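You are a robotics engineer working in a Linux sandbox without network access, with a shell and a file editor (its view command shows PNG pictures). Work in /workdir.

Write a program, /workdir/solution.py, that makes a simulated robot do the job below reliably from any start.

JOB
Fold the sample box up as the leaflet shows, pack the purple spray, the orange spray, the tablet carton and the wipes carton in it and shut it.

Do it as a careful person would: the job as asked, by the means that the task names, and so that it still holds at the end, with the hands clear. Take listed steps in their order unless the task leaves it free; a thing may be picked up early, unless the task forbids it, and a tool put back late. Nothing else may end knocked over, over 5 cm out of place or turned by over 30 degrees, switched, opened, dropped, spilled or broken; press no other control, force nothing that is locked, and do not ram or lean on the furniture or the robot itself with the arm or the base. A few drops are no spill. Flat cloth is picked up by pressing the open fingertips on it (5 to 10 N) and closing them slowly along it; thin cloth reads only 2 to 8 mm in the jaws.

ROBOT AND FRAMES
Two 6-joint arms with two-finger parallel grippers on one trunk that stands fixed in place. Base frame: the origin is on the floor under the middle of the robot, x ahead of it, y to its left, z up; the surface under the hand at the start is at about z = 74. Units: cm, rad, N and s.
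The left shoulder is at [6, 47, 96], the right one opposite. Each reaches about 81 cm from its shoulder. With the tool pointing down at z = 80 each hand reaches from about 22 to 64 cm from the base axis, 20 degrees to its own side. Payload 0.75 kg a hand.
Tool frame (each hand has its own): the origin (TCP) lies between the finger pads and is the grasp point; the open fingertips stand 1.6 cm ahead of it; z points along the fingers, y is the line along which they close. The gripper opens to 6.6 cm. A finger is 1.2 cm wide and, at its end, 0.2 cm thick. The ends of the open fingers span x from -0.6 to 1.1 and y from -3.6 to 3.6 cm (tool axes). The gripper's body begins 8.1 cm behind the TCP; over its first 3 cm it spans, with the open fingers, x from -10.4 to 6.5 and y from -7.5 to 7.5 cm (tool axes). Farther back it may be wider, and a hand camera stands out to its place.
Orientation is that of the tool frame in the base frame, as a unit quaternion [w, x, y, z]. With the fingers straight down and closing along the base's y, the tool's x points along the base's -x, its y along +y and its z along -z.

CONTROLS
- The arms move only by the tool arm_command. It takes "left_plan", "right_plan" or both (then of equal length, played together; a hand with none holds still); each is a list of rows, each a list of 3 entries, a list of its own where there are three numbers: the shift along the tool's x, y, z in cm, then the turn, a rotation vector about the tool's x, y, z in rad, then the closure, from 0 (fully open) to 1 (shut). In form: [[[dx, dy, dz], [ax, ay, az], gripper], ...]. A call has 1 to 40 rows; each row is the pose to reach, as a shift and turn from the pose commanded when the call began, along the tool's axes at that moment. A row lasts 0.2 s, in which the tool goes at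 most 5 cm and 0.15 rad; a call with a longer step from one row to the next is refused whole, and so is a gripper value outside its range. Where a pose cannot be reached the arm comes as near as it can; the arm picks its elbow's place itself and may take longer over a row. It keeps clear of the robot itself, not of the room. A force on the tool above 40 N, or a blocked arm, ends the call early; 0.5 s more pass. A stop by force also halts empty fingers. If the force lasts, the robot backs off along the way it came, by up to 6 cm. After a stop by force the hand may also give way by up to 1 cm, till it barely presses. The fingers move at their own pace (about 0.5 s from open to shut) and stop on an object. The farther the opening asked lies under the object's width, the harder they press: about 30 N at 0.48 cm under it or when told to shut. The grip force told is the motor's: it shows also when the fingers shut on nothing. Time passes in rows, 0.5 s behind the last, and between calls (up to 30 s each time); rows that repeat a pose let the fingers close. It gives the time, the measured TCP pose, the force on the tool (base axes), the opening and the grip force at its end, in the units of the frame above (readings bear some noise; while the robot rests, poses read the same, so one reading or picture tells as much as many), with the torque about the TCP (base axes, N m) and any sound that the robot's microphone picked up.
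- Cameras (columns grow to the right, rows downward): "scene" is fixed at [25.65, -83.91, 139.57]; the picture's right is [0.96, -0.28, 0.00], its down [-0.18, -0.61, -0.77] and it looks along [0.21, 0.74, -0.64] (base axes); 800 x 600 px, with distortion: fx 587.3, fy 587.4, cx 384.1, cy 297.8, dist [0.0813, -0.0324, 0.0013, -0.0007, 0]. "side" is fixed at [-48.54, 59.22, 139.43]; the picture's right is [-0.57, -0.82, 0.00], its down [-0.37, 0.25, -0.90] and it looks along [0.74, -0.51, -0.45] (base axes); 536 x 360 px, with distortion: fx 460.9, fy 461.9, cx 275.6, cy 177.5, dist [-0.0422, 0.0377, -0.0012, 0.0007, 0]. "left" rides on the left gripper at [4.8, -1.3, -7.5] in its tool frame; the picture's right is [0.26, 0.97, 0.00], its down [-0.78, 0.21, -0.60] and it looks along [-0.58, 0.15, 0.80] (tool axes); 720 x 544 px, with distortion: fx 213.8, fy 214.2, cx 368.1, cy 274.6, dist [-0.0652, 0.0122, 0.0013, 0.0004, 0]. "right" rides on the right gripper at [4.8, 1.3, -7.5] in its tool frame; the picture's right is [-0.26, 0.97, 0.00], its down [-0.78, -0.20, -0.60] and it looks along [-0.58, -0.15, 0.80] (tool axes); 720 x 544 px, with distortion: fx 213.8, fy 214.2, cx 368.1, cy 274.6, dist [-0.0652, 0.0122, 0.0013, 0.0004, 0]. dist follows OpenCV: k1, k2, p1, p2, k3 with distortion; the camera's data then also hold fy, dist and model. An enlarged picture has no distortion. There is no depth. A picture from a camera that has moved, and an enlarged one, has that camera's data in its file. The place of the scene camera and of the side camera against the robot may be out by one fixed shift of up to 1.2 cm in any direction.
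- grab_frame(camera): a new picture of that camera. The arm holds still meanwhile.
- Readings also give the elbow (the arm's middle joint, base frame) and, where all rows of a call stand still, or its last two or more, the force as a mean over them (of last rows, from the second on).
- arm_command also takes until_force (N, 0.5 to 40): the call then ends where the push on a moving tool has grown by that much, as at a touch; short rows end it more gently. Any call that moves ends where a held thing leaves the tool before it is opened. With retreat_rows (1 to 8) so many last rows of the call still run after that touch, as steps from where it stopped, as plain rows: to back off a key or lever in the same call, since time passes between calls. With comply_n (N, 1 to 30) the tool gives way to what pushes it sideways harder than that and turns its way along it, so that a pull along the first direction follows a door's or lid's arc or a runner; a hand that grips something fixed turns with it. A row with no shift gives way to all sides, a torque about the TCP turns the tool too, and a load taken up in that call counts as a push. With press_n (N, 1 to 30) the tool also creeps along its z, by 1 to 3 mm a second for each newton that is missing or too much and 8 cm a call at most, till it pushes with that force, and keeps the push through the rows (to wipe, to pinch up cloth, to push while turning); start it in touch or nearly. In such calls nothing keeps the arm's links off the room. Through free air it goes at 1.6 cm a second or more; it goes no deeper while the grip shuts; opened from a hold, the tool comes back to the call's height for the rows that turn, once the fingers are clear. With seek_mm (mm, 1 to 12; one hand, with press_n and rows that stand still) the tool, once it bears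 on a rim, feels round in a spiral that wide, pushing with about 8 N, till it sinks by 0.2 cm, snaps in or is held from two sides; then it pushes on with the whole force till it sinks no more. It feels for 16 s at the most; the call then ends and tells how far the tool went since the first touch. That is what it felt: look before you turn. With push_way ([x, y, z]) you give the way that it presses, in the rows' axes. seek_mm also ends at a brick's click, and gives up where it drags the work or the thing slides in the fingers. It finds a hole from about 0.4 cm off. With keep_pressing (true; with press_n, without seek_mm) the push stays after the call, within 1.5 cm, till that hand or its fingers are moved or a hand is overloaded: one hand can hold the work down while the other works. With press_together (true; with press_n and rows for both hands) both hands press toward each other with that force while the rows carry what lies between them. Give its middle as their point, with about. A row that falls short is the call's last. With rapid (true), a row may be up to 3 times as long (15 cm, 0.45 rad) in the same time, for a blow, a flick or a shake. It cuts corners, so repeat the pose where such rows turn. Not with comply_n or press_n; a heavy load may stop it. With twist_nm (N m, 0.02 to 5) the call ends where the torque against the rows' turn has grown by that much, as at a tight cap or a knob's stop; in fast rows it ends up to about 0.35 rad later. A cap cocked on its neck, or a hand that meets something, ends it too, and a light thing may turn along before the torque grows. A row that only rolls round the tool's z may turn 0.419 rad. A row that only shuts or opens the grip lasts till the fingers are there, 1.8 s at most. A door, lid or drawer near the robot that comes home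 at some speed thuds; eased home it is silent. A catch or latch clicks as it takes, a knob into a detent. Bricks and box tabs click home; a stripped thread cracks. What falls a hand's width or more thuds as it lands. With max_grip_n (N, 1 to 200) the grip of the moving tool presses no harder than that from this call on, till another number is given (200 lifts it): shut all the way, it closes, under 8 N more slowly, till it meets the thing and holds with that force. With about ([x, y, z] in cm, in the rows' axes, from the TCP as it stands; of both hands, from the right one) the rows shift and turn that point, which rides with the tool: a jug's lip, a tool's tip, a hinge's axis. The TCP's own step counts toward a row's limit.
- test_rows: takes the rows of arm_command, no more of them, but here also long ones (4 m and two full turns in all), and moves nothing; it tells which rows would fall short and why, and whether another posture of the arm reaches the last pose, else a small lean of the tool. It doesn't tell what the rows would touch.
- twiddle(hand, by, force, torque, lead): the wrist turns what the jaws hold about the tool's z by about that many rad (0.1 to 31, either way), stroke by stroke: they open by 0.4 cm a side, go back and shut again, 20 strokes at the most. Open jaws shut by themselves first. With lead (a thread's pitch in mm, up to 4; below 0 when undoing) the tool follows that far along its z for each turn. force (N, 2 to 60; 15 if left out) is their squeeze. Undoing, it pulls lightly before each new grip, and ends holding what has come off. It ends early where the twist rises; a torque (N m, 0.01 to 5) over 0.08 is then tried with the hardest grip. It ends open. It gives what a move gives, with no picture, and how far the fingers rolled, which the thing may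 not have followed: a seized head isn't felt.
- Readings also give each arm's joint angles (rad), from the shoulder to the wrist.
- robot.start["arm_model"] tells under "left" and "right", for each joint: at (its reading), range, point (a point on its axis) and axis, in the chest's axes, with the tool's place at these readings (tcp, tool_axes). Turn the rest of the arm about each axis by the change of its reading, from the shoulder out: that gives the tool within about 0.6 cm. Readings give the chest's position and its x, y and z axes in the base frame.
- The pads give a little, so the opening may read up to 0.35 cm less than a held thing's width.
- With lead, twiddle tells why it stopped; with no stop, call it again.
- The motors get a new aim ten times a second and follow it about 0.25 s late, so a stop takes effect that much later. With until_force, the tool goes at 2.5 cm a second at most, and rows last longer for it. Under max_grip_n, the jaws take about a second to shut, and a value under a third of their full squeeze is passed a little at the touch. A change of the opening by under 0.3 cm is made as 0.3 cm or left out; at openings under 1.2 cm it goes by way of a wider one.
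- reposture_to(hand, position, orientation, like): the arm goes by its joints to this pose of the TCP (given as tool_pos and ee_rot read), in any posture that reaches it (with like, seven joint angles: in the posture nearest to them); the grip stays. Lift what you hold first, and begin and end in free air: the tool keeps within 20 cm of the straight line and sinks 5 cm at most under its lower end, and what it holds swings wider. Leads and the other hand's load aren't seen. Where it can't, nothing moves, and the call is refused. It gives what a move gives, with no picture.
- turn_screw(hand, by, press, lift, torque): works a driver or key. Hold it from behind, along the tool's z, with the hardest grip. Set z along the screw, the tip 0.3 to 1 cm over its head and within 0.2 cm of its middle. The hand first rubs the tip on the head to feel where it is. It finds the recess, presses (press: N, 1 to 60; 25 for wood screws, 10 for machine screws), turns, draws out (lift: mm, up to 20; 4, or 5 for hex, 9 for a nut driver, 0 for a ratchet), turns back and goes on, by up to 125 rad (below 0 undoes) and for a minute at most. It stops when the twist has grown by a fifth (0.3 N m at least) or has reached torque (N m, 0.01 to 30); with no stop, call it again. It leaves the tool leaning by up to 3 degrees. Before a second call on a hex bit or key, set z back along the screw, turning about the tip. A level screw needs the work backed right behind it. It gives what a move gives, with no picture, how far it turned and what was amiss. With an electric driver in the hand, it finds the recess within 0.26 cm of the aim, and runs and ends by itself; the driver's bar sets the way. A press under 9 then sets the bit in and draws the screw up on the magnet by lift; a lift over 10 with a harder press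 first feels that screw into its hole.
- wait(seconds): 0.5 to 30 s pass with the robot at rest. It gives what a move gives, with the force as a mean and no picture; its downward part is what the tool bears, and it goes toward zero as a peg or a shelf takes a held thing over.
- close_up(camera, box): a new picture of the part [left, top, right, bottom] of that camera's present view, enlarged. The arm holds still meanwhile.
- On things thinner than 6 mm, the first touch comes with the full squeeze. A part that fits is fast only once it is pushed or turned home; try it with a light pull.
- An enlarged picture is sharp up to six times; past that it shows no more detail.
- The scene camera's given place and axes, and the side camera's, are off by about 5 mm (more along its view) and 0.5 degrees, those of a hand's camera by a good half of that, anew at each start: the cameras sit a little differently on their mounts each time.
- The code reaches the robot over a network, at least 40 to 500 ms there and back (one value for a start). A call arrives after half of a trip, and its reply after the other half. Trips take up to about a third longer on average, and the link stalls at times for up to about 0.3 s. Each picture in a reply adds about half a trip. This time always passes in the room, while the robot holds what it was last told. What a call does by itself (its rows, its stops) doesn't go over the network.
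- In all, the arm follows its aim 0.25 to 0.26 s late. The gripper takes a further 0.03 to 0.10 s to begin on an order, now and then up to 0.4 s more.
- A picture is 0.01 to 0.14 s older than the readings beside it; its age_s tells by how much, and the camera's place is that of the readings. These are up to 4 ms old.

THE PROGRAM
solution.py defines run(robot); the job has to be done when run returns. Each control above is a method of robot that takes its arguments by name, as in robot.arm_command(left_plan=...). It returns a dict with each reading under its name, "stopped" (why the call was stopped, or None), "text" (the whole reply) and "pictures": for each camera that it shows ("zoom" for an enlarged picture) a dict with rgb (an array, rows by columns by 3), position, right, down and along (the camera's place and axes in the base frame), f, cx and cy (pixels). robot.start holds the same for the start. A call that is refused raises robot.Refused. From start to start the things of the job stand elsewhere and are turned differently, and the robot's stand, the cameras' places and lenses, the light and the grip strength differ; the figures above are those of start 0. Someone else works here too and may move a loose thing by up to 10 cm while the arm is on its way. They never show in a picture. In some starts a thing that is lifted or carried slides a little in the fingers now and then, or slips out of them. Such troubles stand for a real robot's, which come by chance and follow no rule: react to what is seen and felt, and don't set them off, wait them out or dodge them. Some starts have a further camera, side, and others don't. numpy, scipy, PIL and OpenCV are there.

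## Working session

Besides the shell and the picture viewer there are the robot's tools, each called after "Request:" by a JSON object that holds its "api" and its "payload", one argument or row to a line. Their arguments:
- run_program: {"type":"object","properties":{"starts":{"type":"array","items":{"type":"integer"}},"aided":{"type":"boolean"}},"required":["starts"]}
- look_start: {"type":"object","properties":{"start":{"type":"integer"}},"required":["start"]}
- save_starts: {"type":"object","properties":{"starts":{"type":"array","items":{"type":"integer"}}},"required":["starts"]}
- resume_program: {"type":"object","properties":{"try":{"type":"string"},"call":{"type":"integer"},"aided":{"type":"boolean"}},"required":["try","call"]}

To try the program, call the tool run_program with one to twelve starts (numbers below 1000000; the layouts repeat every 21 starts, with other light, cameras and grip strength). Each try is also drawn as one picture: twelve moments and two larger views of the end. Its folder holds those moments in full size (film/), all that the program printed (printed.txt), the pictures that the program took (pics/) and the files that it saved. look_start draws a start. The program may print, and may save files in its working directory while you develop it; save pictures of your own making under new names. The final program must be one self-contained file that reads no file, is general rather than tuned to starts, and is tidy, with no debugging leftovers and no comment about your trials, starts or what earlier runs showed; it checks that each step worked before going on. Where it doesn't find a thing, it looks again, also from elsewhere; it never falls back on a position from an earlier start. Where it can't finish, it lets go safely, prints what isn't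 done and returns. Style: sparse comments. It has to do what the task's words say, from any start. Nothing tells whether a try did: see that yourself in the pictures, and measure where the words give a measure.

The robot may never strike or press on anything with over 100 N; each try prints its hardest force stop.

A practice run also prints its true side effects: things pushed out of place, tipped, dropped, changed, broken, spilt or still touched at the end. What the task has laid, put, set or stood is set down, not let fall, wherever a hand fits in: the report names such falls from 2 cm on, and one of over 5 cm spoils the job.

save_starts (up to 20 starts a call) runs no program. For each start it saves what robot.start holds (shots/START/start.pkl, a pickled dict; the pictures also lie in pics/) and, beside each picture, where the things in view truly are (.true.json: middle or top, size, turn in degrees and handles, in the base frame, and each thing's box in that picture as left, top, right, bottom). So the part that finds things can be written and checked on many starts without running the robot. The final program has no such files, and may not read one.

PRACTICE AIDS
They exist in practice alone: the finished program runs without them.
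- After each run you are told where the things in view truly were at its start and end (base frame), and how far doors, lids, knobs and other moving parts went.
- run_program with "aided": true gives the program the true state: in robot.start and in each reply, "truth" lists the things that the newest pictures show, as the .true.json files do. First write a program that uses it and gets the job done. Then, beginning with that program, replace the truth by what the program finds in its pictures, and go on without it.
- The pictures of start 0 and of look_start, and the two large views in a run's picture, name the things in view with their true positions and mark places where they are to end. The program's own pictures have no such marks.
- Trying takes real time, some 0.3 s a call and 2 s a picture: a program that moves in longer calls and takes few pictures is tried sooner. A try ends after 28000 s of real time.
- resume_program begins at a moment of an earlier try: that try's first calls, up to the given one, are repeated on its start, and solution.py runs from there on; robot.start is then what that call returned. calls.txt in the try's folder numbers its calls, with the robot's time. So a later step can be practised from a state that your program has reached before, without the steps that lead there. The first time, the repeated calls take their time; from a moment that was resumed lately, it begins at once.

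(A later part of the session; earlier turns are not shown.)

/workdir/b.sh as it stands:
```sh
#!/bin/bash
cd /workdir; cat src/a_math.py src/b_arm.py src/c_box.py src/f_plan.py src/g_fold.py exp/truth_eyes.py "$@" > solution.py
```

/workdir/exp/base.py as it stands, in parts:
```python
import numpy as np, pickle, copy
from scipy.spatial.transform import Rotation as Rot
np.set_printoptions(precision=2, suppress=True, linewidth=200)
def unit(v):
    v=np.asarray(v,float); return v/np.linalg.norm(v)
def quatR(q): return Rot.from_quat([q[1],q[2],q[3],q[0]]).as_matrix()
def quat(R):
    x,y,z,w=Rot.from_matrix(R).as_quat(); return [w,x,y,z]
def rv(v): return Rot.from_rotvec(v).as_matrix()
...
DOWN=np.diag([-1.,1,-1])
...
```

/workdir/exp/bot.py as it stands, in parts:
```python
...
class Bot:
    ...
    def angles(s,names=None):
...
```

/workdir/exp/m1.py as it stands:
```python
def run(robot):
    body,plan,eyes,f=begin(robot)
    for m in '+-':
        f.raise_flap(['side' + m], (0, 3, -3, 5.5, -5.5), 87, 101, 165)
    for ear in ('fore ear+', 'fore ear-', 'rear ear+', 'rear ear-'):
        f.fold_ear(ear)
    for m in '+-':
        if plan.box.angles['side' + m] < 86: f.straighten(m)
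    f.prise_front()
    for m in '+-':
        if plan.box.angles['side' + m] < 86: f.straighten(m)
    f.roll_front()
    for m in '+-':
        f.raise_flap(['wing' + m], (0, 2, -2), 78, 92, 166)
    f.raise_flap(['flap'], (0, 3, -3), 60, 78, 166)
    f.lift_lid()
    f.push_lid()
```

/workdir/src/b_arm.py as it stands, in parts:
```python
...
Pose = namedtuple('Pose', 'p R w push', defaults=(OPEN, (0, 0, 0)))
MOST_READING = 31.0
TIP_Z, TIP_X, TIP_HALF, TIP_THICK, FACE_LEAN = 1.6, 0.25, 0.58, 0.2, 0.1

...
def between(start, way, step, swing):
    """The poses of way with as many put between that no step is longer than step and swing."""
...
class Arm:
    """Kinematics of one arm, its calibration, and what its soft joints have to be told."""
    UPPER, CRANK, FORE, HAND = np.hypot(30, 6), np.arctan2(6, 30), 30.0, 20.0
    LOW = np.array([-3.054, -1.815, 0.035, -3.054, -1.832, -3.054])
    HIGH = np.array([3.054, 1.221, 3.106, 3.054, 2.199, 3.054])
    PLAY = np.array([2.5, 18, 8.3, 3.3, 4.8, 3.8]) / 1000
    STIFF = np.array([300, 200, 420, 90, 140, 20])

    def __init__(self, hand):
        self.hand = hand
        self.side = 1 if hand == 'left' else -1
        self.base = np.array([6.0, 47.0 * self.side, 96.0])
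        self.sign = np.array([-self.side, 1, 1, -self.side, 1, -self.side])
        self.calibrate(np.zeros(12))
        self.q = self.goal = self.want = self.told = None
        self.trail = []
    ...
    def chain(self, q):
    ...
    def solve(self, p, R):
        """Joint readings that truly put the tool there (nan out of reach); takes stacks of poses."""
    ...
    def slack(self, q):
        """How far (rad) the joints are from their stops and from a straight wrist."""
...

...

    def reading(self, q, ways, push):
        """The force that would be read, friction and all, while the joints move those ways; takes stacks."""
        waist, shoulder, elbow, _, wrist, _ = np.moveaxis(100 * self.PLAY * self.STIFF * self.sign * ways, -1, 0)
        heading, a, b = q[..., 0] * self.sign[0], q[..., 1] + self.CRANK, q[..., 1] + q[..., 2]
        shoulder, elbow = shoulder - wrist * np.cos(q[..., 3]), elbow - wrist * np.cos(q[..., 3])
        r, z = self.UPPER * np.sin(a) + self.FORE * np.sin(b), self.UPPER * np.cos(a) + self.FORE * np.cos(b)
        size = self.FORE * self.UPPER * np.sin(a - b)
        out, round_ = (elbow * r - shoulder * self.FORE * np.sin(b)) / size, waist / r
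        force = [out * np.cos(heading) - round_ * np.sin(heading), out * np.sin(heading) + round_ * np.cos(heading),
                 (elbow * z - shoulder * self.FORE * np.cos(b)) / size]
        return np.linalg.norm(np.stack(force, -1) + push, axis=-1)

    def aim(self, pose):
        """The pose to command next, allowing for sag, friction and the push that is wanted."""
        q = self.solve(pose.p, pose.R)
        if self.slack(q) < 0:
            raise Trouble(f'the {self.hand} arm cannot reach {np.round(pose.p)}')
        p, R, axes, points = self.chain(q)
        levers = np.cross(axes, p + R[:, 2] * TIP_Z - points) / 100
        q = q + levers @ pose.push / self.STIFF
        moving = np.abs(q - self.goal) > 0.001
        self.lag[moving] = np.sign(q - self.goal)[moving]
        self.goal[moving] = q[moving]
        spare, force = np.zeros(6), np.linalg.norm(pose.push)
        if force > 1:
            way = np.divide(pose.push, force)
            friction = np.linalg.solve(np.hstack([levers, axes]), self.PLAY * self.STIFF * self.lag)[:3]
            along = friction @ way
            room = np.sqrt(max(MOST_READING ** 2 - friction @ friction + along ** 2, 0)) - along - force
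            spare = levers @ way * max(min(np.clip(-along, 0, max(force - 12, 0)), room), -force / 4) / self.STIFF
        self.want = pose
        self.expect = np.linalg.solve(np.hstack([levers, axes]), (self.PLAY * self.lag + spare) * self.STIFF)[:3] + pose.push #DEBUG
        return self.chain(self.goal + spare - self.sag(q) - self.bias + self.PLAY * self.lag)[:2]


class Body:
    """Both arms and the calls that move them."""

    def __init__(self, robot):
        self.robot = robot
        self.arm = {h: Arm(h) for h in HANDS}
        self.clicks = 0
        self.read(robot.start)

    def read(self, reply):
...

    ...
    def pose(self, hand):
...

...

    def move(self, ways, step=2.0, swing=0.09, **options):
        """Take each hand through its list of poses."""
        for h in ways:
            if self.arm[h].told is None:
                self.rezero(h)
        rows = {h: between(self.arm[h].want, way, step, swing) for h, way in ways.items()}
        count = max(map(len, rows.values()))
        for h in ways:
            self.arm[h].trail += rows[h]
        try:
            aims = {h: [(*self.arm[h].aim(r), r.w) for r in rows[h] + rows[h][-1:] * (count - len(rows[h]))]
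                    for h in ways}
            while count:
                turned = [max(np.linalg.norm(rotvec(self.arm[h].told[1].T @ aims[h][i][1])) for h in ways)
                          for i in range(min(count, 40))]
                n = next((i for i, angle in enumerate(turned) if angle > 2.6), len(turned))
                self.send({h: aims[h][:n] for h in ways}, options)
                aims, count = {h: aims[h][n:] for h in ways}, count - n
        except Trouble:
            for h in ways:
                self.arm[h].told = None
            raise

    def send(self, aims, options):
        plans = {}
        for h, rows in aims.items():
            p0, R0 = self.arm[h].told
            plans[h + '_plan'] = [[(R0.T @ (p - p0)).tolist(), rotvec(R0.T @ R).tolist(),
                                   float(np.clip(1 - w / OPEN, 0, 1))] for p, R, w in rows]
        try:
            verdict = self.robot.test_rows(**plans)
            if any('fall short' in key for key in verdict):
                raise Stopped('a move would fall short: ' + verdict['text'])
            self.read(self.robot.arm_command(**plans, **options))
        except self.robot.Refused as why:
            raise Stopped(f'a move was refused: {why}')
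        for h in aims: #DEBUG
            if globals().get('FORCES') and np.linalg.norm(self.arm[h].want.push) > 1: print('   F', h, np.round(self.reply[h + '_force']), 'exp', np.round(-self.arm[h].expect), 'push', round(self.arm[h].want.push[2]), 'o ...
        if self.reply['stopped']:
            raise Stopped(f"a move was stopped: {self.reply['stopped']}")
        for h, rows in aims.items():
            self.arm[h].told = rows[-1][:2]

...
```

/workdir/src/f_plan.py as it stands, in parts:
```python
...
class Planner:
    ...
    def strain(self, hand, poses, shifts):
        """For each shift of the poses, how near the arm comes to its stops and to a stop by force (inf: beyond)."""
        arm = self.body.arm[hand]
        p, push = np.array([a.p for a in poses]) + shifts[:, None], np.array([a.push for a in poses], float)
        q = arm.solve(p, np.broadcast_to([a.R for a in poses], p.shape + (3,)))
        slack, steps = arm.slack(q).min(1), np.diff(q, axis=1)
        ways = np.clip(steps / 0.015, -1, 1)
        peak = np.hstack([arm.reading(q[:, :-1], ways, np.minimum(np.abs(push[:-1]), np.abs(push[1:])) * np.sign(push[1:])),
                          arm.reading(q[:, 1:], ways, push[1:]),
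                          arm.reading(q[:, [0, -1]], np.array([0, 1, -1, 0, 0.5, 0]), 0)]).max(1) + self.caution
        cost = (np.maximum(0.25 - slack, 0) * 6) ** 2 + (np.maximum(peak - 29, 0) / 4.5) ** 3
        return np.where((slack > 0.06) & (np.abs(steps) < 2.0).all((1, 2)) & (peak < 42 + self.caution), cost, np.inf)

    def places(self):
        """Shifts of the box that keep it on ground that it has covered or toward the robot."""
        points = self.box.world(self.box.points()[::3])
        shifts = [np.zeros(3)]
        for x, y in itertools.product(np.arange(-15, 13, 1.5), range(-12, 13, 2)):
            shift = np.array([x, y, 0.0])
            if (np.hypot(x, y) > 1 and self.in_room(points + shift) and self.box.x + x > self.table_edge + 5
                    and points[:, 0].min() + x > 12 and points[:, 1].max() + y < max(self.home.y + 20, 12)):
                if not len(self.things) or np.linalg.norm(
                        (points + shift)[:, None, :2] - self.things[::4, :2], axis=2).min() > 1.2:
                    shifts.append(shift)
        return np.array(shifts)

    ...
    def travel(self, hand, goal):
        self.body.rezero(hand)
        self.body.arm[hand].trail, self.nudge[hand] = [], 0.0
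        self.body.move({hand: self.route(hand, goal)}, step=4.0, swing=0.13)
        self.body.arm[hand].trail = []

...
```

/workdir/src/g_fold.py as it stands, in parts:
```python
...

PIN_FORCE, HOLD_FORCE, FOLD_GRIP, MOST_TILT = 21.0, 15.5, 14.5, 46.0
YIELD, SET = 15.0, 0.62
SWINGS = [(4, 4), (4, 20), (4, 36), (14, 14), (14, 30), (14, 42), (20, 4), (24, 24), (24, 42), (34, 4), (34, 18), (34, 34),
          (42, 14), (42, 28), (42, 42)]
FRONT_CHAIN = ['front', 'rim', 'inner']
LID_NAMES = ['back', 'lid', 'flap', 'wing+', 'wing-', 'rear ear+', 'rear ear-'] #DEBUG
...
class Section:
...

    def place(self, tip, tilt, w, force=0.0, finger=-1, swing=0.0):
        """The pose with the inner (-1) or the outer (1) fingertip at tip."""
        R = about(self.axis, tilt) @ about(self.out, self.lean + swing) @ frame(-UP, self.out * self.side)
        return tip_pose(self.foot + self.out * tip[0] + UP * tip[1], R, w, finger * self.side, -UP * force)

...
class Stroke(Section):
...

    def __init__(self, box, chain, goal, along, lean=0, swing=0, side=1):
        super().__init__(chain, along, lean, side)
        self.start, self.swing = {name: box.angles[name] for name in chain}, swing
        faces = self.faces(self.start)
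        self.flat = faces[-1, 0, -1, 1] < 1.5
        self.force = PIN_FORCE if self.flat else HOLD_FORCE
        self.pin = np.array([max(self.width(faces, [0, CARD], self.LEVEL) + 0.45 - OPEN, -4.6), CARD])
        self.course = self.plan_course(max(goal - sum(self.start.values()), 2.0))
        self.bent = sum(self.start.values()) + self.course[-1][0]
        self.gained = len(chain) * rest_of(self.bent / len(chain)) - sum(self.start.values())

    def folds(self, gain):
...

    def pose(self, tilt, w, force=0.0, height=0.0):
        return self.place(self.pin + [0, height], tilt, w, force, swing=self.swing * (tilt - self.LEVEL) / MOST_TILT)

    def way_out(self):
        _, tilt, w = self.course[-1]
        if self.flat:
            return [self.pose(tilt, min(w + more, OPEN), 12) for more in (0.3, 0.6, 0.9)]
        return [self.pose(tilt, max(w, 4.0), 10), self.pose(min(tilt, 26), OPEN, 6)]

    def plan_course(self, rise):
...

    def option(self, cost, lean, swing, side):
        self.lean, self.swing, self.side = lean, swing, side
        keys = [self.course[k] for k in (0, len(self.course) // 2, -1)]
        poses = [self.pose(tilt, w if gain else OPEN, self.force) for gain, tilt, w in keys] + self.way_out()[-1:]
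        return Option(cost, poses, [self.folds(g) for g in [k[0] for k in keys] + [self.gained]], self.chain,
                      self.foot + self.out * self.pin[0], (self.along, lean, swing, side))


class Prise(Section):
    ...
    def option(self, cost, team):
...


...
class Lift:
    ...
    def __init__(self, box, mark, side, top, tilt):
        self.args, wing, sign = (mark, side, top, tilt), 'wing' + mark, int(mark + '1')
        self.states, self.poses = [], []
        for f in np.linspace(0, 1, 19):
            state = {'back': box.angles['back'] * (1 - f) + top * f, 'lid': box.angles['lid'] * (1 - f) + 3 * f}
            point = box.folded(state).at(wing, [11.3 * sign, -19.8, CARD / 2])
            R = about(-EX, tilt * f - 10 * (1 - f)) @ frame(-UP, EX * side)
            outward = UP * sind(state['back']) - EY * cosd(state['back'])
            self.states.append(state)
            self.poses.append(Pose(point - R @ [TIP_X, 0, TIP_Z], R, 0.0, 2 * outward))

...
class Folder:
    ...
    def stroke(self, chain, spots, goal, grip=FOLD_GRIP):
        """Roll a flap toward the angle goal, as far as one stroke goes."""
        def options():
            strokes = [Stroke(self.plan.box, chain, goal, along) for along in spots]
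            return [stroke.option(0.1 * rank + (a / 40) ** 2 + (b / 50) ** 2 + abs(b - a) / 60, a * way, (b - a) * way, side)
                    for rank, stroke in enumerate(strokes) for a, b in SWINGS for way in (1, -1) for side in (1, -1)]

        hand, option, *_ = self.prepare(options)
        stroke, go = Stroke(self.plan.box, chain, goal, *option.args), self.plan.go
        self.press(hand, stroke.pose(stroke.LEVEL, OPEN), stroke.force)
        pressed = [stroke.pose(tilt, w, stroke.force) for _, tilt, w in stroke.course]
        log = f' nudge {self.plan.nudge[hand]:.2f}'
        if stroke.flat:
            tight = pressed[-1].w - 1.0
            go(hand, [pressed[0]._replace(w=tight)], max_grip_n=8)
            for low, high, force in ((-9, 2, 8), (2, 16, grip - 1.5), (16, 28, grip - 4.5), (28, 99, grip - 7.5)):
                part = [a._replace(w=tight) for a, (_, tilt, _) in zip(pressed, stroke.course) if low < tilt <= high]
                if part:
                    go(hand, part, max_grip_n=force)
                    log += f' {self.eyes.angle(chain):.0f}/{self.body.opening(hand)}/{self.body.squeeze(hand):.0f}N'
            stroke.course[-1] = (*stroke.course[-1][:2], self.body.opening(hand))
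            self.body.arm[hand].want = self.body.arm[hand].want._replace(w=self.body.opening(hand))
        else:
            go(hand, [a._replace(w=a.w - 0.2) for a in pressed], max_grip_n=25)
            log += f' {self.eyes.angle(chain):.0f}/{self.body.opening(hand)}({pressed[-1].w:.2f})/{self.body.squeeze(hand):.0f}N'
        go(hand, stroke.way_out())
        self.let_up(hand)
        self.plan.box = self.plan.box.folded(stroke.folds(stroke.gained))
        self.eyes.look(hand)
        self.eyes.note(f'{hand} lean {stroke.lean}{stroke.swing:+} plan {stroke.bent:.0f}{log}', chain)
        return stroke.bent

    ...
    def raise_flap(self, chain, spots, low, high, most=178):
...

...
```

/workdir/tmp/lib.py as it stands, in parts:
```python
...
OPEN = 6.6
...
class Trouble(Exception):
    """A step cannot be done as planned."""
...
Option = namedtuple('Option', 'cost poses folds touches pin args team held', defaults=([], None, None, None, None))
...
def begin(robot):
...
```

```bash
cd /workdir
python3 - <<'EOF'
import re
s=open('src/b_arm.py').read()
s=s.replace("MOST_READING = 31.0\n","")
s=s.replace("""    PLAY = np.array([2.5, 18, 8.3, 3.3, 4.8, 3.8]) / 1000
    STIFF = np.array([300, 200, 420, 90, 140, 20])
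""","""    PLAY = np.array([3.5, 22, 10.5, 3.8, 6.3, 5.0]) / 1000
    STIFF = np.array([200, 220, 420, 75, 140, 20])
    FELT = np.array([0.3, 2.8, 2.1])
""")
a=s.index("    def reading("); b=s.index("class Body")
s=s[:a]+'''    def reading(self, q, ways, push):
        """The force that would be read, friction and all, while the joints move those ways; takes stacks."""
        waist, shoulder, elbow = np.moveaxis(100 * self.FELT * (self.sign * ways)[..., :3], -1, 0)
        heading, a, b = q[..., 0] * self.sign[0], q[..., 1] + self.CRANK, q[..., 1] + q[..., 2]
        r, z = self.UPPER * np.sin(a) + self.FORE * np.sin(b), self.UPPER * np.cos(a) + self.FORE * np.cos(b)
        size = self.FORE * self.UPPER * np.sin(a - b)
        out, round_ = (elbow * r - shoulder * self.FORE * np.sin(b)) / size, waist / r
        force = [out * np.cos(heading) - round_ * np.sin(heading), out * np.sin(heading) + round_ * np.cos(heading),
                 (elbow * z - shoulder * self.FORE * np.cos(b)) / size]
        return np.linalg.norm(np.stack(force, -1) + push, axis=-1)

    def aim(self, pose):
        """The pose to command next, allowing for sag, friction and the push that is wanted."""
        q = self.solve(pose.p, pose.R)
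        if self.slack(q) < 0:
            raise Trouble(f'the {self.hand} arm cannot reach {np.round(pose.p)}')
        p, R, axes, points = self.chain(q)
        give = np.cross(axes, p + R[:, 2] * TIP_Z - points) @ pose.push / 100 / self.STIFF
        sag, play = self.sag(q), self.PLAY.copy()
        play[1] = 0.009 + 0.6 * max(sag[1] - 0.4 * give[1], 0.008)
        moving = np.abs(q - self.goal) > 0.001
        if np.linalg.norm(pose.push) > PRESSED:
            # friction fades in a joint that stands still against something
            self.lag = np.clip((q - self.goal) / 0.002, -1, 1)
            moving[:] = True
        else:
            self.lag[moving] = np.sign(q - self.goal)[moving]
        self.goal[moving] = q[moving]
        self.want = pose
        return self.chain(self.goal + give - sag - self.bias + play * self.lag)[:2]


'''+s[b:]
s=s.replace("TIP_Z, TIP_X,","PRESSED = 7.5\nTIP_Z, TIP_X,",1)
s=s.replace("""        rows = {h: between(self.arm[h].want, way, step, swing) for h, way in ways.items()}
""","""        rows = {h: between(self.arm[h].want, way + way[-1:] * (np.linalg.norm(way[-1].push) > PRESSED), step, swing)
                for h, way in ways.items()}
""".replace("(np.linalg.norm(way[-1].push) > PRESSED)","int(np.linalg.norm(way[-1].push) > PRESSED)"))
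s=s.replace("'exp', np.round(-self.arm[h].expect), ","").replace(", 'lag', self.arm[h].lag[:3].astype(int)","")
s=s.replace("def move(self, ways, step=2.0, swing=0.09,","def move(self, ways, step=2.0, swing=0.08,")
open('src/b_arm.py','w').write(s)
s=open('src/f_plan.py').read()
s=s.replace("(np.maximum(peak - 29, 0) / 4.5) ** 3","(np.maximum(peak - 30, 0) / 4.0) ** 3").replace("(peak < 42 + self.caution)","(peak < 40 + self.caution)")
s=s.replace("step=4.0, swing=0.13)","step=2.6, swing=0.085)")
open('src/f_plan.py','w').write(s)
s=open('src/g_fold.py').read()
a=s.index("SWINGS = "); b=s.index("FRONT_CHAIN =")
s=s[:a]+s[b:]
s=s.replace("finger=-1, swing=0.0):","finger=-1):").replace("self.lean + swing)","self.lean)")
s=s.replace("lean=0, swing=0, side=1):","lean=0, side=1):").replace("self.start, self.swing = {name: box.angles[name] for name in chain}, swing","self.start = {name: box.angles[name] for name in chain}")
s=s.replace("        self.force = PIN_FORCE if self.flat else HOLD_FORCE\n","        self.force = PIN_FORCE\n")
s=s.replace(", force, swing=self.swing * (tilt - self.LEVEL) / MOST_TILT)",", force)")
s=s.replace("""    def option(self, cost, lean, swing, side):
        self.lean, self.swing, self.side = lean, swing, side""","""    def option(self, cost, lean, side):
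        self.lean, self.side = lean, side""").replace("(self.along, lean, swing, side))","(self.along, lean, side))")
s=s.replace("""            return [stroke.option(0.1 * rank + (a / 40) ** 2 + (b / 50) ** 2 + abs(b - a) / 60, a * way, (b - a) * way, side)
                    for rank, stroke in enumerate(strokes) for a, b in SWINGS for way in (1, -1) for side in (1, -1)]""",
"""            return [stroke.option(0.1 * rank + (lean / 30) ** 2, lean, side)
                    for rank, stroke in enumerate(strokes) for lean in LEANS for side in (1, -1)]""")
s=s.replace("{stroke.lean}{stroke.swing:+}","{stroke.lean}")
open('src/g_fold.py','w').write(s)
EOF
grep -n "swing" src/g_fold.py; ./b.sh exp/m1.py; cat peak.sh; time python3 mock.py 9 2>&1 | tail -40 | cut -c1-170
```

```text
#!/bin/bash
# mock run that prints predicted force peaks
cd /workdir; cp solution.py /tmp/sol_keep.py; python3 - <<'E' > /dev/null
s=open('/workdir/solution.py').read()
s=s.replace("        return self.chain(self.goal + spare","        self.peak=max(getattr(self,'peak',(0,)),(round(np.linalg.norm(self.expect)),round(force),round(float(np.linalg.norm(points[3]-points[0])),1)))\n        return self.chain(self.goal + spare")
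s=s.replace("            while count:\n","            import inspect\n            for h in ways:\n                if self.arm[h].peak[0]>35: print('PEAK',h,self.arm[h].peak,[f.function for f in inspect.stack()[1:4]])\n                self.arm[h].peak=(0,)\n            while count:\n")
open('/workdir/solution.py','w').write(s)
E
python3 mock.py $1 2>&1; cp /tmp/sol_keep.py solution.py
right ear plan 171 bent (0, 93) | (38.3,-8.9,-4) side+=93 rear ear+=96
right ear plan 171 bent (0, 93) | (38.3,-8.9,-4) side-=93 rear ear-=96
  lifted right + op 0.0 N 0 | (38.3,-8.9,-4) side+=93 side-=93
  down | (38.3,-8.9,-4) front=0 rim=0 inner=0 side+=93 side-=93
  up | (38.3,-8.9,-4) front=0 rim=0 inner=0 side+=93 side-=93
left prise | (38.3,-8.9,-4) front=27 rim=0 inner=0 side+=93 side-=93
  55,19 op 0.2999999999999997 N 0 F [0 0 0]  | (38.3,-8.9,-4) front=27 rim=0 inner=0 side+=93 side-=93 fore ear+=96 fore ear-=96
  86,26 op 0.2999999999999997 N 0 F [0 0 0]  | (38.3,-8.9,-4) front=27 rim=0 inner=0 side+=93 side-=93 fore ear+=96 fore ear-=96
  85,48 op 0.6000000000000002 N 0 F [0 0 0]  | (38.3,-8.9,-4) front=27 rim=0 inner=0 side+=93 side-=93 fore ear+=96 fore ear-=96
  84,71 op 4.571671407474741 N 0 F [0 0 0]  | (38.3,-8.9,-4) front=27 rim=0 inner=0 side+=93 side-=93 fore ear+=96 fore ear-=96
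  86,90 op 4.068442302772537 N 0 F [0 0 0]  | (38.3,-8.9,-4) front=27 rim=0 inner=0 side+=93 side-=93 fore ear+=96 fore ear-=96
  89,90 op 2.6784589030304926 N 0 F [0 0 0]  | (38.3,-8.9,-4) front=27 rim=0 inner=0 side+=93 side-=93 fore ear+=96 fore ear-=96
  91,90 op 0.9910127378002255 N 0 F [0 0 0]  | (38.3,-8.9,-4) front=27 rim=0 inner=0 side+=93 side-=93 fore ear+=96 fore ear-=96
  seat op 0.2999999999999997 N 0 clicks 0 | (38.3,-8.9,-4) front=27 rim=0 inner=0
  seat op 0.2999999999999997 N 0 clicks 0 | (38.3,-8.9,-4) front=27 rim=0 inner=0
  seat op 0.2999999999999997 N 0 clicks 0 | (38.3,-8.9,-4) front=27 rim=0 inner=0
  seat op 0.2999999999999997 N 0 clicks 0 | (38.3,-8.9,-4) front=27 rim=0 inner=0
left front lean -42 | (38.3,-8.9,-4) front=90 rim=79 inner=100
right lean -12 plan 75 nudge -0.40 0/3.9037765995594875/0N 0/3.9037765995594875/0N 0/3.9037765995594875/0N 0/3.9037765995594875/0N | (38.3,-8.9,-4) wing+=37
right lean -12 plan 152 nudge -0.40 37/1.3192863204524363(1.52)/0N | (38.3,-8.9,-4) wing+=85
right lean 12 plan 75 nudge -0.36 0/3.9037765995594875/0N 0/3.9037765995594875/0N 0/3.9037765995594875/0N 0/3.9037765995594875/0N | (38.3,-8.9,-4) wing-=37
right lean 12 plan 152 nudge -0.35 37/1.3192863204524363(1.52)/0N | (38.3,-8.9,-4) wing-=85
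right lean 0 plan 74 nudge -0.40 0/3.9249880317201797/0N 0/3.9249880317201797/0N 0/3.9249880317201797/0N 0/3.9249880317201797/0N | (38.3,-8.9,-4) flap=37
right lean 0 plan 126 nudge -0.40 37/2.5589502626572833(2.76)/0N | (38.3,-8.9,-4) flap=69
  lifted ('+', 1, 68, 14) op 0.0 23 | (38.3,-8.9,-4) back=0 lid=0 flap=69 rear ear+=96 rear ear-=96 wing+=85 wing-=85
  lifted ('+', 1, 68, 14) op 0.0 49 | (38.3,-8.9,-4) back=0 lid=0 flap=69 rear ear+=96 rear ear-=96 wing+=85 wing-=85
  lifted ('+', 1, 68, 14) op 0.0 68 | (38.3,-8.9,-4) back=0 lid=0 flap=69 rear ear+=96 rear ear-=96 wing+=85 wing-=85
lift | (38.3,-8.9,-4) back=33 lid=0 flap=69 rear ear+=96 rear ear-=96 wing+=85 wing-=85
before 0 -55 [[-1.0, -0.0, -0.0], [0.0, 0.8, -0.6], [0.0, -0.6, -0.8]] | (38.3,-8.9,-4) back=33 lid=0 flap=69 rear ear+=96 rear ear-=96 wing+=85 wing-=85
  held F [0 0 0] off [-0.3   0.31 -0.3 ] clicks 0 | (38.3,-8.9,-4) back=33 lid=0 flap=69 wing+=85 wing-=85
  ajar F [0 0 0] off [-0.35  0.22 -0.45] clicks 0 | (38.3,-8.9,-4) back=33 lid=0 flap=69 wing+=85 wing-=85
  pushed F [0 0 0] off [-0.35  0.22 -0.45] clicks 0 | (38.3,-8.9,-4) back=33 lid=0 flap=69 wing+=85 wing-=85
  tucked F [0 0 0] off [-0.45  0.12 -0.71] clicks 0 | (38.3,-8.9,-4) back=33 lid=0 flap=69 wing+=85 wing-=85
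  off F [0 0 0] off [-0.45  0.12 -0.71] clicks 0 | (38.3,-8.9,-4) back=33 lid=0 flap=69 wing+=85 wing-=85
  174 6 F [0 0 0] off [-0.44  0.06 -0.74] clicks 0 | (38.3,-8.9,-4) back=33 lid=0 flap=69 wing+=85 wing-=85
  180 8 F [0 0 0] off [-0.55 -0.33 -0.37] clicks 0 | (38.3,-8.9,-4) back=33 lid=0 flap=69 wing+=85 wing-=85
  180 12 F [0 0 0] off [-0.75 -0.54 -0.97] clicks 0 | (38.3,-8.9,-4) back=33 lid=0 flap=69 wing+=85 wing-=85
  lid F [0 0 0] off [-0.09  0.39  2.3 ] clicks 0 | (38.3,-8.9,-4) back=90 lid=90 flap=69 wing+=85 wing-=85
  later F [0 0 0] off [-0.09  0.39  2.3 ] clicks 0 | (38.3,-8.9,-4) back=90 lid=90 flap=69 wing+=85 wing-=85
mock ok 775.4000000000002 273
real	0m12.334s
user	0m12.264s
sys	0m0.117s
```

Request:
{"api": "run_program", "payload": {
  "starts": [9],
  "aided": true
}}

```text
start 9: the program crashed; ended at 540 s after 389 calls; force stops 5, the hardest at 40 N; side effects: none; picture: runs/067_start9/film.png
truly, at the start (base frame, cm): sample box middle [38.3, -8.9, 74.1], turned 176.0 degrees; purple spray middle [27.6, 26.2, 76.1], turned -92.0 degrees; sample box inside top [38.3, -9.1, 74.3], turned 176.0 degrees; orange spray middle [27.4, 19.8, 76.1], turned -92.0 degrees; tablet carton middle [50.3, 14.1, 75.1], turned 4.0 degrees; wipes carton middle [51.7, 25.2, 75.0], turned 37.0 degrees; bottle rest middle [27.4, 23.0, 74.6], turned -92.0 degrees; sample box right side middle [26.3, -8.1, 74.1], turned to 0.0 degrees (shut 90.0, open 0.0); sample box right front ear middle [27.0, 2.6, 74.1], turned to -0.0 degrees (shut 90.0, open 0.0); sample box inner wall middle [39.4, 7.0, 74.1], turned to 0.0 degrees (shut 90.0, open 0.0); sample box right back ear middle [25.6, -18.6, 74.1], turned to 0.0 degrees (shut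 90.0, open 0.0); sample box front wall middle [39.0, 1.6, 74.1], turned to -0.0 degrees (shut 90.0, open 0.0); sample box wall top middle [39.2, 4.4, 74.1], turned to -0.0 degrees (shut 90.0, open 0.0); sample box back wall middle [37.6, -19.5, 74.1], turned to -0.0 degrees (shut 90.0, open 0.0); sample box left side middle [50.3, -9.7, 74.1], turned to 0.0 degrees (shut 90.0, open 0.0); sample box right lid wing middle [25.9, -29.1, 74.1], turned to 0.0 degrees (shut 90.0, open 0.0)
truly, at the end (base frame, cm): sample box middle [38.2, -10.8, 74.2], turned -180.0 degrees; purple spray middle [27.6, 26.2, 76.1], turned -92.0 degrees; sample box inside top [38.2, -11.0, 74.3], turned -180.0 degrees; orange spray middle [27.4, 19.8, 76.1], turned -92.0 degrees; tablet carton middle [50.3, 14.1, 75.1], turned 4.0 degrees; wipes carton middle [51.7, 25.2, 75.0], turned 37.0 degrees; sample box right side middle [28.1, -10.9, 76.5], turned to 80.5 degrees (shut 90.0, open 0.0); sample box right back ear middle [27.8, -21.4, 76.4], turned to -9.8 degrees (shut 90.0, open 0.0); sample box back wall middle [38.3, -21.4, 74.2], turned to -0.0 degrees (shut 90.0, open 0.0); sample box right front ear middle [27.6, -0.2, 76.4], turned to -9.8 degrees (shut 90.0, open 0.0); sample box right lid wing middle [27.3, -31.8, 74.2], turned to 1.2 degrees (shut 90.0, open 0.0); sample box lid middle [38.3, -31.5, 74.1], turned to 0.0 degrees (shut 90.0, open 0.0); sample box front wall middle [38.1, -0.2, 74.2], turned to 0.1 degrees (shut 90.0, open 0.0); sample box left side middle [47.9, -10.8, 76.6], turned to 89.0 degrees (shut 90.0, open 0.0); sample box left back ear middle [49.6, -20.7, 76.5], turned to -38.4 degrees (shut 90.0, open 0.0); sample box wall top middle [38.1,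 2.5, 74.2], turned to 0.2 degrees (shut 90.0, open 0.0)
truly, parts that move: sample box right side turns from 90 (shut) to 0 (open) degrees: 0 at the start, 0 to 147.6 on the way, 80.5 at the end; sample box right front ear turns from 90 (shut) to 0 (open) degrees: -0 at the start, -30.4 to 1.2 on the way, -9.8 at the end; sample box inner wall turns from 90 (shut) to 0 (open) degrees: 0 at the start, 0 to 0.3 on the way, 0.2 at the end; sample box right back ear turns from 90 (shut) to 0 (open) degrees: 0 at the start, -30.3 to 0.1 on the way, -9.8 at the end; sample box front wall turns from 90 (shut) to 0 (open) degrees: -0 at the start, -0 to 1 on the way, 0.1 at the end; sample box wall top turns from 90 (shut) to 0 (open) degrees: -0 at the start, -0 to 0.4 on the way, 0.2 at the end; sample box back wall turns from 90 (shut) to 0 (open) degrees: -0 at the start, -0.9 to 0.1 on the way, -0 at the end; sample box left side turns from 90 (shut) to 0 (open) degrees: 0 at the start, 0 to 162 on the way, 89 at the end
11N 12/4.55/0N 12/4.25/0N | (37.7,-8.9,-4) side+=12
right lean 0 plan 76 nudge 0.03 17/5.92/5N 32/4.44/5N 44/4.37/10N 61/4.33/5N | (36.2,-8.9,-5) side+=28
right lean 0 plan 130 nudge 0.05 120/1.29(1.70)/0N | (34.6,-8.7,-5) side+=64
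right lean 0 plan 165 nudge 0.04 147/1.33(1.19)/18N | (32.6,-9.0,-2) side+=81
a move was stopped: stopped in row 31 (right hand): the held thing left the tool; the commanded pose is now the measured one
right lean -12 plan 167 nudge 0.04 162/1.33(1.05)/33N | (31.8,-9.1,-1) side+=91
right lean -12 plan 63 nudge 0.08 4/5.85/9N 21/5.25/8N 10/4.48/0N 10/4.44/0N | (39.4,-10.2,-7) side-=10
right lean 0 plan 75 nudge 0.11 15/5.66/6N 30/4.88/6N 36/4.48/8N 56/4.44/7N | (41.1,-10.4,-7) side-=24
a move was stopped: stopped in row 34 (right hand): the force on the tool passed its limit at 40 N (the readings are from after the stop); the commanded pose is now the measured one
a move was stopped: stopped in row 40 (right hand): the force on the tool passed its limit at 40 N (the readings are from after the stop); the commanded pose is now the measured one
a move was stopped: stopped in row 40 (right hand): the force on the tool passed its limit at 40 N (the readings are from after the stop); the commanded pose is now the measured one
a move was stopped: stopped in row 34 (right hand): the force on the tool passed its limit at 40 N (the readings are from after the stop); the commanded pose is now the measured one
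a move was stopped: stopped in row 1 (right hand): the force on the tool passed its limit at 40 N (the readings are from after the stop); the commanded pose is now the measured one
right lean -12 plan 158 nudge 0.17 148/1.44(1.27)/17N | (38.2,-10.8,0) side-=80
Traceback (most recent call last):
  File "solution.py", line 1223, in run
    f.raise_flap(['side' + m], (0, 3, -3, 5.5, -5.5), 87, 101, 165)
    ~~~~~~~~~~~~^^^^^^^^^^^^^^^^^^^^^^^^^^^^^^^^^^^^^^^^^^^^^^^^^^^
  File "solution.py", line 999, in raise_flap
    self.crease(chain, low, high, lambda goal: self.stroke(chain, spots, goal), most)
    ~~~~~~~~~~~^^^^^^^^^^^^^^^^^^^^^^^^^^^^^^^^^^^^^^^^^^^^^^^^^^^^^^^^^^^^^^^^^^^^^^
  File "solution.py", line 996, in crease
    raise Trouble(f'the {chain[0]} does not stay up')
<run_path>.Trouble: the side- does not stay up
```

```bash
cd /workdir && head -3 runs/067_start9/printed.txt | cut -c1-160; for r in 060 061 062 063; do echo == $r; grep -E "side[+-]=" runs/${r}_start9/printed.txt | grep lean | head -9 | cut -c1-150; done
```

```text
right lean 0 plan 62 nudge -0.00 5/6.07/8N 24/5.92/11N 12/4.55/0N 12/4.25/0N | (37.7,-8.9,-4) side+=12
right lean 0 plan 76 nudge 0.03 17/5.92/5N 32/4.44/5N 44/4.37/10N 61/4.33/5N | (36.2,-8.9,-5) side+=28
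right lean 0 plan 130 nudge 0.05 120/1.29(1.70)/0N | (34.6,-8.7,-5) side+=64
== 060
right lean 0 plan 130 136/1.59(1.94)/0N | (31.8,-10.8,-1) side+=70
right lean 0 plan 162 148/1.52(1.42)/9N | (31.6,-10.9,-1) side+=84
right lean -12 plan 75 16/5.88/8N 33/5.33/10N 47/5.0/8N 66/4.74/5N | (39.2,-9.7,-5) side-=30
right lean -12 plan 129 130/1.48(1.83)/0N | (39.8,-9.6,-5) side-=68
right lean -12 plan 162 160/1.44(1.42)/11N | (40.2,-9.2,-4) side-=87
== 061
== 062
right lean 0 plan 62 5/6.18/7N 24/6.03/11N 39/5.85/8N 59/5.33/5N | (31.5,-10.8,0) side+=26
right lean 0 plan 128 129/1.52(1.77)/0N | (31.3,-10.9,0) side+=69
right lean 0 plan 166 162/1.41(1.09)/24N | (31.2,-10.8,-1) side+=88
right lean 0 plan 168 162/1.44(0.99)/23N | (31.2,-10.7,-1) side+=93
right lean -12 plan 62 4/5.81/9N 22/5.4/10N 34/5.03/7N 48/4.11/19N | (40.7,-10.1,-4) side-=21
right lean -12 plan 129 130/1.7(2.08)/0N | (40.2,-9.7,-4) side-=67
right lean -12 plan 166 162/1.29(1.09)/18N | (37.1,-9.3,-2) side-=90
== 063
right lean 4+0 plan 62 nudge 0.05 4/6.03/9N 24/5.88/11N 38/5.74/9N 58/5.29/5N | (30.7,-10.3,0) side+=26
right lean 4+0 plan 130 nudge 0.05 79/3.22(1.61)/20N | (28.8,-10.2,0) side+=40
right lean 4+0 plan 138 nudge 0.08 136/1.7(1.91)/2N | (28.5,-10.1,0) side+=70
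right lean 4+0 plan 165 nudge 0.03 162/1.37(1.19)/18N | (28.2,-10.1,0) side+=86
right lean 4+0 plan 167 nudge 0.07 162/1.33(1.05)/33N | (28.0,-10.1,0) side+=91
right lean -4-32 plan 62 nudge 0.14 4/5.85/6N 20/5.37/11N 33/5.14/8N 48/4.66/6N | (39.2,-7.2,-5) side-=20
right lean -4-16 plan 128 nudge 0.09 117/1.37(1.75)/0N | (40.7,-10.2,-5) side-=60
right lean -34+16 plan 165 nudge 0.17 143/1.22(1.12)/9N | (38.2,-10.4,-4) side-=80
right lean -14+0 plan 167 nudge 0.11 160/1.41(1.05)/18N | (36.0,-10.1,-1) side-=87
```

```bash
cd /workdir
python3 - <<'EOF'
s=open('src/b_arm.py').read()
s=s.replace("play[1] = 0.009 + 0.6 * max(sag[1] - 0.4 * give[1], 0.008)","play[1] = 0.009 + 0.6 * np.clip(abs(sag[1] - give[1]), 0.012, 0.035)")
s=s.replace("""            self.lag = np.clip((q - self.goal) / 0.002, -1, 1)
""","""            self.lag = np.clip((q - self.goal) / 0.002, [-1, -0.3, -1, -1, -1, -1], 1)
""")
open('src/b_arm.py','w').write(s)
s=open('src/g_fold.py').read()
s=s.replace("        self.force = PIN_FORCE\n","")
s=s.replace('''    def way_out(self):
        _, tilt, w = self.course[-1]
        if self.flat:
            return [self.pose(tilt, min(w + more, OPEN), 12) for more in (0.3, 0.6, 0.9)]
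        return [self.pose(tilt, max(w, 4.0), 10), self.pose(min(tilt, 26), OPEN, 6)]
''','''    def pressed(self):
        """The poses of the course; the pin needs less force once the flap is well up."""
        angles, forces = ((35, 65), (PIN_FORCE, 16)) if self.flat else ((50, 90), (PIN_FORCE, 13))
        return [self.pose(tilt, w, np.interp(sum(self.start.values()) + gain, angles, forces)) for gain, tilt, w in self.course]

    def way_out(self):
        _, tilt, w = self.course[-1]
        if self.flat:
            return [self.pose(tilt, min(w + more, OPEN), 12) for more in (0.3, 0.6, 0.9)]
        return [self.pose(tilt, max(w, 4.0), 10), self.pose(min(tilt, 26), OPEN, 6)]
''')
s=s.replace('''        keys = [self.course[k] for k in (0, len(self.course) // 2, -1)]
        poses = [self.pose(tilt, w if gain else OPEN, self.force) for gain, tilt, w in keys] + self.way_out()[-1:]
        return Option(cost, poses, [self.folds(g) for g in [k[0] for k in keys] + [self.gained]], self.chain,''','''        keys, pressed = (0, len(self.course) // 2, -1), self.pressed()
        poses = [pressed[0]._replace(w=OPEN)] + [pressed[k] for k in keys[1:]] + self.way_out()[-1:]
        return Option(cost, poses, [self.folds(g) for g in [self.course[k][0] for k in keys] + [self.gained]], self.chain,''')
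s=s.replace('''stroke.pose(stroke.LEVEL, OPEN), stroke.force)
        pressed = [stroke.pose(tilt, w, stroke.force) for _, tilt, w in stroke.course]''','''stroke.pose(stroke.LEVEL, OPEN), PIN_FORCE)
        pressed = stroke.pressed()''')
s=s.replace("PIN_FORCE, HOLD_FORCE, FOLD_GRIP, MOST_TILT = 21.0, 15.5,","PIN_FORCE, HOLD_FORCE, FOLD_GRIP, MOST_TILT = 24.0, 18.0,")
open('src/g_fold.py','w').write(s)
EOF
cat > exp/m2.py <<'EOF'
def run(robot):
    body,plan,eyes,f=begin(robot)
    for m in '+-':
        f.raise_flap(['side' + m], (0, 3, -3, 5.5, -5.5), 87, 101, 165)
    for m in '+-':
        f.raise_flap(['wing' + m], (0, 2, -2), 78, 92, 166)
    f.raise_flap(['flap'], (0, 3, -3), 60, 78, 166)
EOF
./b.sh exp/m1.py; time python3 mock.py 9 2>&1 | grep -E "lean|mock|Error" | cut -c1-50,120-190
```

```text
right lean 12 plan 62 nudge -0.40 0/4.4450987749439438555/0N | (38.3,-8.9,-4) side+=29
right lean 0 plan 128 nudge -0.40 29/1.71797374109
right lean 0 plan 165 nudge -0.40 70/0.98795816167
right lean 0 plan 62 nudge -0.40 0/4.4450987749438438555/0N | (38.3,-8.9,-4) side-=29
right lean -12 plan 128 nudge -0.40 29/1.717973741
right lean -12 plan 165 nudge -0.40 70/0.987958161
left front lean -42 | (38.3,-8.9,-4) front=90 rim=
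right lean -12 plan 75 nudge -0.39 0/3.9037765995595594875/0N | (38.3,-8.9,-4) wing+=37
right lean -12 plan 152 nudge -0.39 37/1.319286320
right lean 12 plan 75 nudge -0.33 0/3.9037765995595594875/0N | (38.3,-8.9,-4) wing-=37
right lean 12 plan 152 nudge -0.34 37/1.3192863204
right lean -12 plan 74 nudge -0.35 0/3.9249880317217201797/0N | (38.3,-8.9,-4) flap=37
right lean -12 plan 126 nudge -0.34 37/2.558950262
mock ok 779.2000000000002 274
real	0m14.603s
user	0m14.451s
sys	0m0.133s
```

Request:
{"api": "run_program", "payload": {
  "starts": [9],
  "aided": true
}}

```text
start 9: the program crashed; ended at 249 s after 181 calls; force stops 0; side effects: none; picture: runs/068_start9/film.png
truly, at the start (base frame, cm): sample box middle [38.3, -8.9, 74.1], turned 176.0 degrees; purple spray middle [27.6, 26.2, 76.1], turned -92.0 degrees; sample box inside top [38.3, -9.1, 74.3], turned 176.0 degrees; orange spray middle [27.4, 19.8, 76.1], turned -92.0 degrees; tablet carton middle [50.3, 14.1, 75.1], turned 4.0 degrees; wipes carton middle [51.7, 25.2, 75.0], turned 37.0 degrees; bottle rest middle [27.4, 23.0, 74.6], turned -92.0 degrees; sample box right side middle [26.3, -8.1, 74.1], turned to 0.0 degrees (shut 90.0, open 0.0); sample box right front ear middle [27.0, 2.6, 74.1], turned to -0.0 degrees (shut 90.0, open 0.0); sample box inner wall middle [39.4, 7.0, 74.1], turned to 0.0 degrees (shut 90.0, open 0.0); sample box right back ear middle [25.6, -18.6, 74.1], turned to 0.0 degrees (shut 90.0, open 0.0); sample box front wall middle [39.0, 1.6, 74.1], turned to -0.0 degrees (shut 90.0, open 0.0); sample box wall top middle [39.2, 4.4, 74.1], turned to -0.0 degrees (shut 90.0, open 0.0); sample box back wall middle [37.6, -19.5, 74.1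], turned to -0.0 degrees (shut 90.0, open 0.0); sample box left side middle [50.3, -9.7, 74.1], turned to 0.0 degrees (shut 90.0, open 0.0); sample box right lid wing middle [25.9, -29.1, 74.1], turned to 0.0 degrees (shut 90.0, open 0.0)
truly, at the end (base frame, cm): sample box middle [31.4, -7.5, 74.2], turned 179.0 degrees; purple spray middle [27.6, 26.2, 76.1], turned -92.0 degrees; sample box inside top [31.4, -7.7, 74.3], turned 179.0 degrees; orange spray middle [27.4, 19.8, 76.1], turned -92.0 degrees; tablet carton middle [50.3, 14.1, 75.1], turned 4.0 degrees; wipes carton middle [51.7, 25.2, 75.0], turned 37.0 degrees; sample box left side middle [41.2, -7.6, 76.6], turned to 88.5 degrees (shut 90.0, open 0.0); sample box left front ear middle [43.0, 2.5, 76.5], turned to -35.7 degrees (shut 90.0, open 0.0); sample box front wall middle [31.6, 3.1, 74.2], turned to 0.1 degrees (shut 90.0, open 0.0); sample box wall top middle [31.6, 5.8, 74.2], turned to -0.0 degrees (shut 90.0, open 0.0); sample box left back ear middle [42.6, -17.7, 76.5], turned to -35.7 degrees (shut 90.0, open 0.0); sample box inner wall middle [31.6, 8.5, 74.2], turned to -0.0 degrees (shut 90.0, open 0.0); sample box back wall middle [31.3, -18.1, 74.2], turned to 0.0 degrees (shut 90.0, open 0.0); sample box right side middle [19.4, -7.4, 74.2], turned to 0.0 degrees (shut 90.0, open 0.0); sample box right front ear middle [19.5, 3.4, 74.2], turned to 0.0 degrees (shut 90.0, open 0.0); sample box lid flap middle [31.1, -37.7, 74.2], turned to 0.0 degrees (shut 90.0, open 0.0)
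truly, parts that move: sample box right side turns from 90 (shut) to 0 (open) degrees: 0 at the start, 0 to 0 on the way, 0 at the end; sample box right front ear turns from 90 (shut) to 0 (open) degrees: -0 at the start, -0 to -0 on the way, 0 at the end; sample box inner wall turns from 90 (shut) to 0 (open) degrees: 0 at the start, 0 to 0 on the way, -0 at the end; sample box right back ear turns from 90 (shut) to 0 (open) degrees: 0 at the start, 0 to 0.1 on the way, 0.1 at the end; sample box front wall turns from 90 (shut) to 0 (open) degrees: -0 at the start, -0 to 0.1 on the way, 0.1 at the end; sample box wall top turns from 90 (shut) to 0 (open) degrees: -0 at the start, -0 to -0 on the way, -0 at the end; sample box back wall turns from 90 (shut) to 0 (open) degrees: -0 at the start, -0 to -0 on the way, 0 at the end; sample box left side turns from 90 (shut) to 0 (open) degrees: 0 at the start, 0 to 160.9 on the way, 88.5 at the end
right lean 12 plan 62 nudge 0.01 4/6.07/7N 23/5.92/11N 34/5.25/6N 14/4.37/0N | (37.5,-9.0,-4) side+=14
right lean 0 plan 130 nudge 0.04 19/6.03/8N 37/5.33/7N 44/4.33/10N 63/4.29/6N | (35.7,-9.1,-4) side+=33
right lean 0 plan 130 nudge 0.04 124/1.63(1.89)/0N | (35.1,-9.1,-4) side+=66
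a move was stopped: stopped in row 32 (right hand): the held thing left the tool; the commanded pose is now the measured one
a move was stopped: stopped in row 28 (right hand): the held thing left the tool; the commanded pose is now the measured one
right lean 12 plan 165 nudge 0.14 144/1.18(1.19)/6N | (32.4,-9.0,-2) side+=84
a move was stopped: stopped in row 26 (right hand): the held thing left the tool; the commanded pose is now the measured one
left lean -12 plan 167 nudge 0.00 161/1.26(1.05)/25N | (31.4,-7.5,-1) side+=88
Traceback (most recent call last):
  File "solution.py", line 1227, in run
    f.raise_flap(['side' + m], (0, 3, -3, 5.5, -5.5), 87, 101, 165)
    ~~~~~~~~~~~~^^^^^^^^^^^^^^^^^^^^^^^^^^^^^^^^^^^^^^^^^^^^^^^^^^^
  File "solution.py", line 1003, in raise_flap
    self.crease(chain, low, high, lambda goal: self.stroke(chain, spots, goal), most)
    ~~~~~~~~~~~^^^^^^^^^^^^^^^^^^^^^^^^^^^^^^^^^^^^^^^^^^^^^^^^^^^^^^^^^^^^^^^^^^^^^^
  File "solution.py", line 1000, in crease
    raise Trouble(f'the {chain[0]} does not stay up')
<run_path>.Trouble: the side+ does not stay up
```

```bash
cd /workdir
python3 - <<'EOF'
s=open('src/b_arm.py').read()
s=s.replace("play[1] = 0.009 + 0.6 * np.clip(abs(sag[1] - give[1]), 0.012, 0.035)","play[1] = 0.009 + 0.6 * max(sag[1], 0.012)")
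s=s.replace("[-1, -0.3, -1, -1, -1, -1], 1)","-1, 1)")
open('src/b_arm.py','w').write(s)
s=open('src/g_fold.py').read()
s=s.replace('''        angles, forces = ((35, 65), (PIN_FORCE, 16)) if self.flat else ((50, 90), (PIN_FORCE, 13))
        return [self.pose(tilt, w, np.interp(sum(self.start.values()) + gain, angles, forces)) for gain, tilt, w in self.course]
''','''        poses = []
        for gain, tilt, w in self.course:
            late = np.interp(sum(self.start.values()) + gain, (35, 65) if self.flat else (50, 90), (0, 1))
            pose = self.pose(tilt, w, PIN_FORCE - 4 * late)
            poses.append(pose._replace(push=pose.push - self.out * (4 - 2 * late)))
        return poses
''')
s=s.replace("PIN_FORCE, HOLD_FORCE, FOLD_GRIP, MOST_TILT = 24.0,","PIN_FORCE, HOLD_FORCE, FOLD_GRIP, MOST_TILT = 23.0,")
s=s.replace('''        log = f' nudge {self.plan.nudge[hand]:.2f}'
''','''        log = f' peak {self.plan.peak(hand, self.plan.box.poses(pressed)):.0f}'
''')
open('src/g_fold.py','w').write(s)
s=open('src/f_plan.py').read()
s=s.replace("    def places(self):",'''    def peak(self, hand, poses): #DEBUG
        arm = self.body.arm[hand]; q = arm.solve(np.array([a.p for a in poses]), np.array([a.R for a in poses])) #DEBUG
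        return arm.reading(q[1:], np.clip(np.diff(q, axis=0) / 0.002, -1, 1), np.array([a.push for a in poses[1:]])).max() #DEBUG

    def places(self):''')
open('src/f_plan.py','w').write(s)
EOF
./b.sh exp/m2.py; time python3 mock.py 9 2>&1 | grep -E "lean|mock|Error" | cut -c1-35,120-190
```

```text
right lean 12 plan 62 peak 31 0/4.4555/0N | (38.3,-8.9,-4) side+=29
right lean 0 plan 128 peak 33 29/1.
right lean 0 plan 165 peak 31 70/0.
right lean 0 plan 62 peak 36 0/4.4455/0N | (38.3,-8.9,-4) side-=29
right lean -12 plan 128 peak 35 29/
right lean -12 plan 165 peak 35 70/
right lean -12 plan 75 peak 28 0/3.4875/0N | (38.3,-8.9,-4) wing+=37
right lean -12 plan 152 peak 28 37/
right lean 24 plan 75 peak 36 0/3.9875/0N | (38.3,-8.9,-4) wing-=37
right lean 12 plan 152 peak 36 37/1
right lean 0 plan 74 peak 35 0/3.9297/0N | (38.3,-8.9,-4) flap=37
right lean 0 plan 126 peak 35 37/2.
mock ok 368.2000000000001 127
real	0m5.132s
user	0m4.998s
sys	0m0.123s
```

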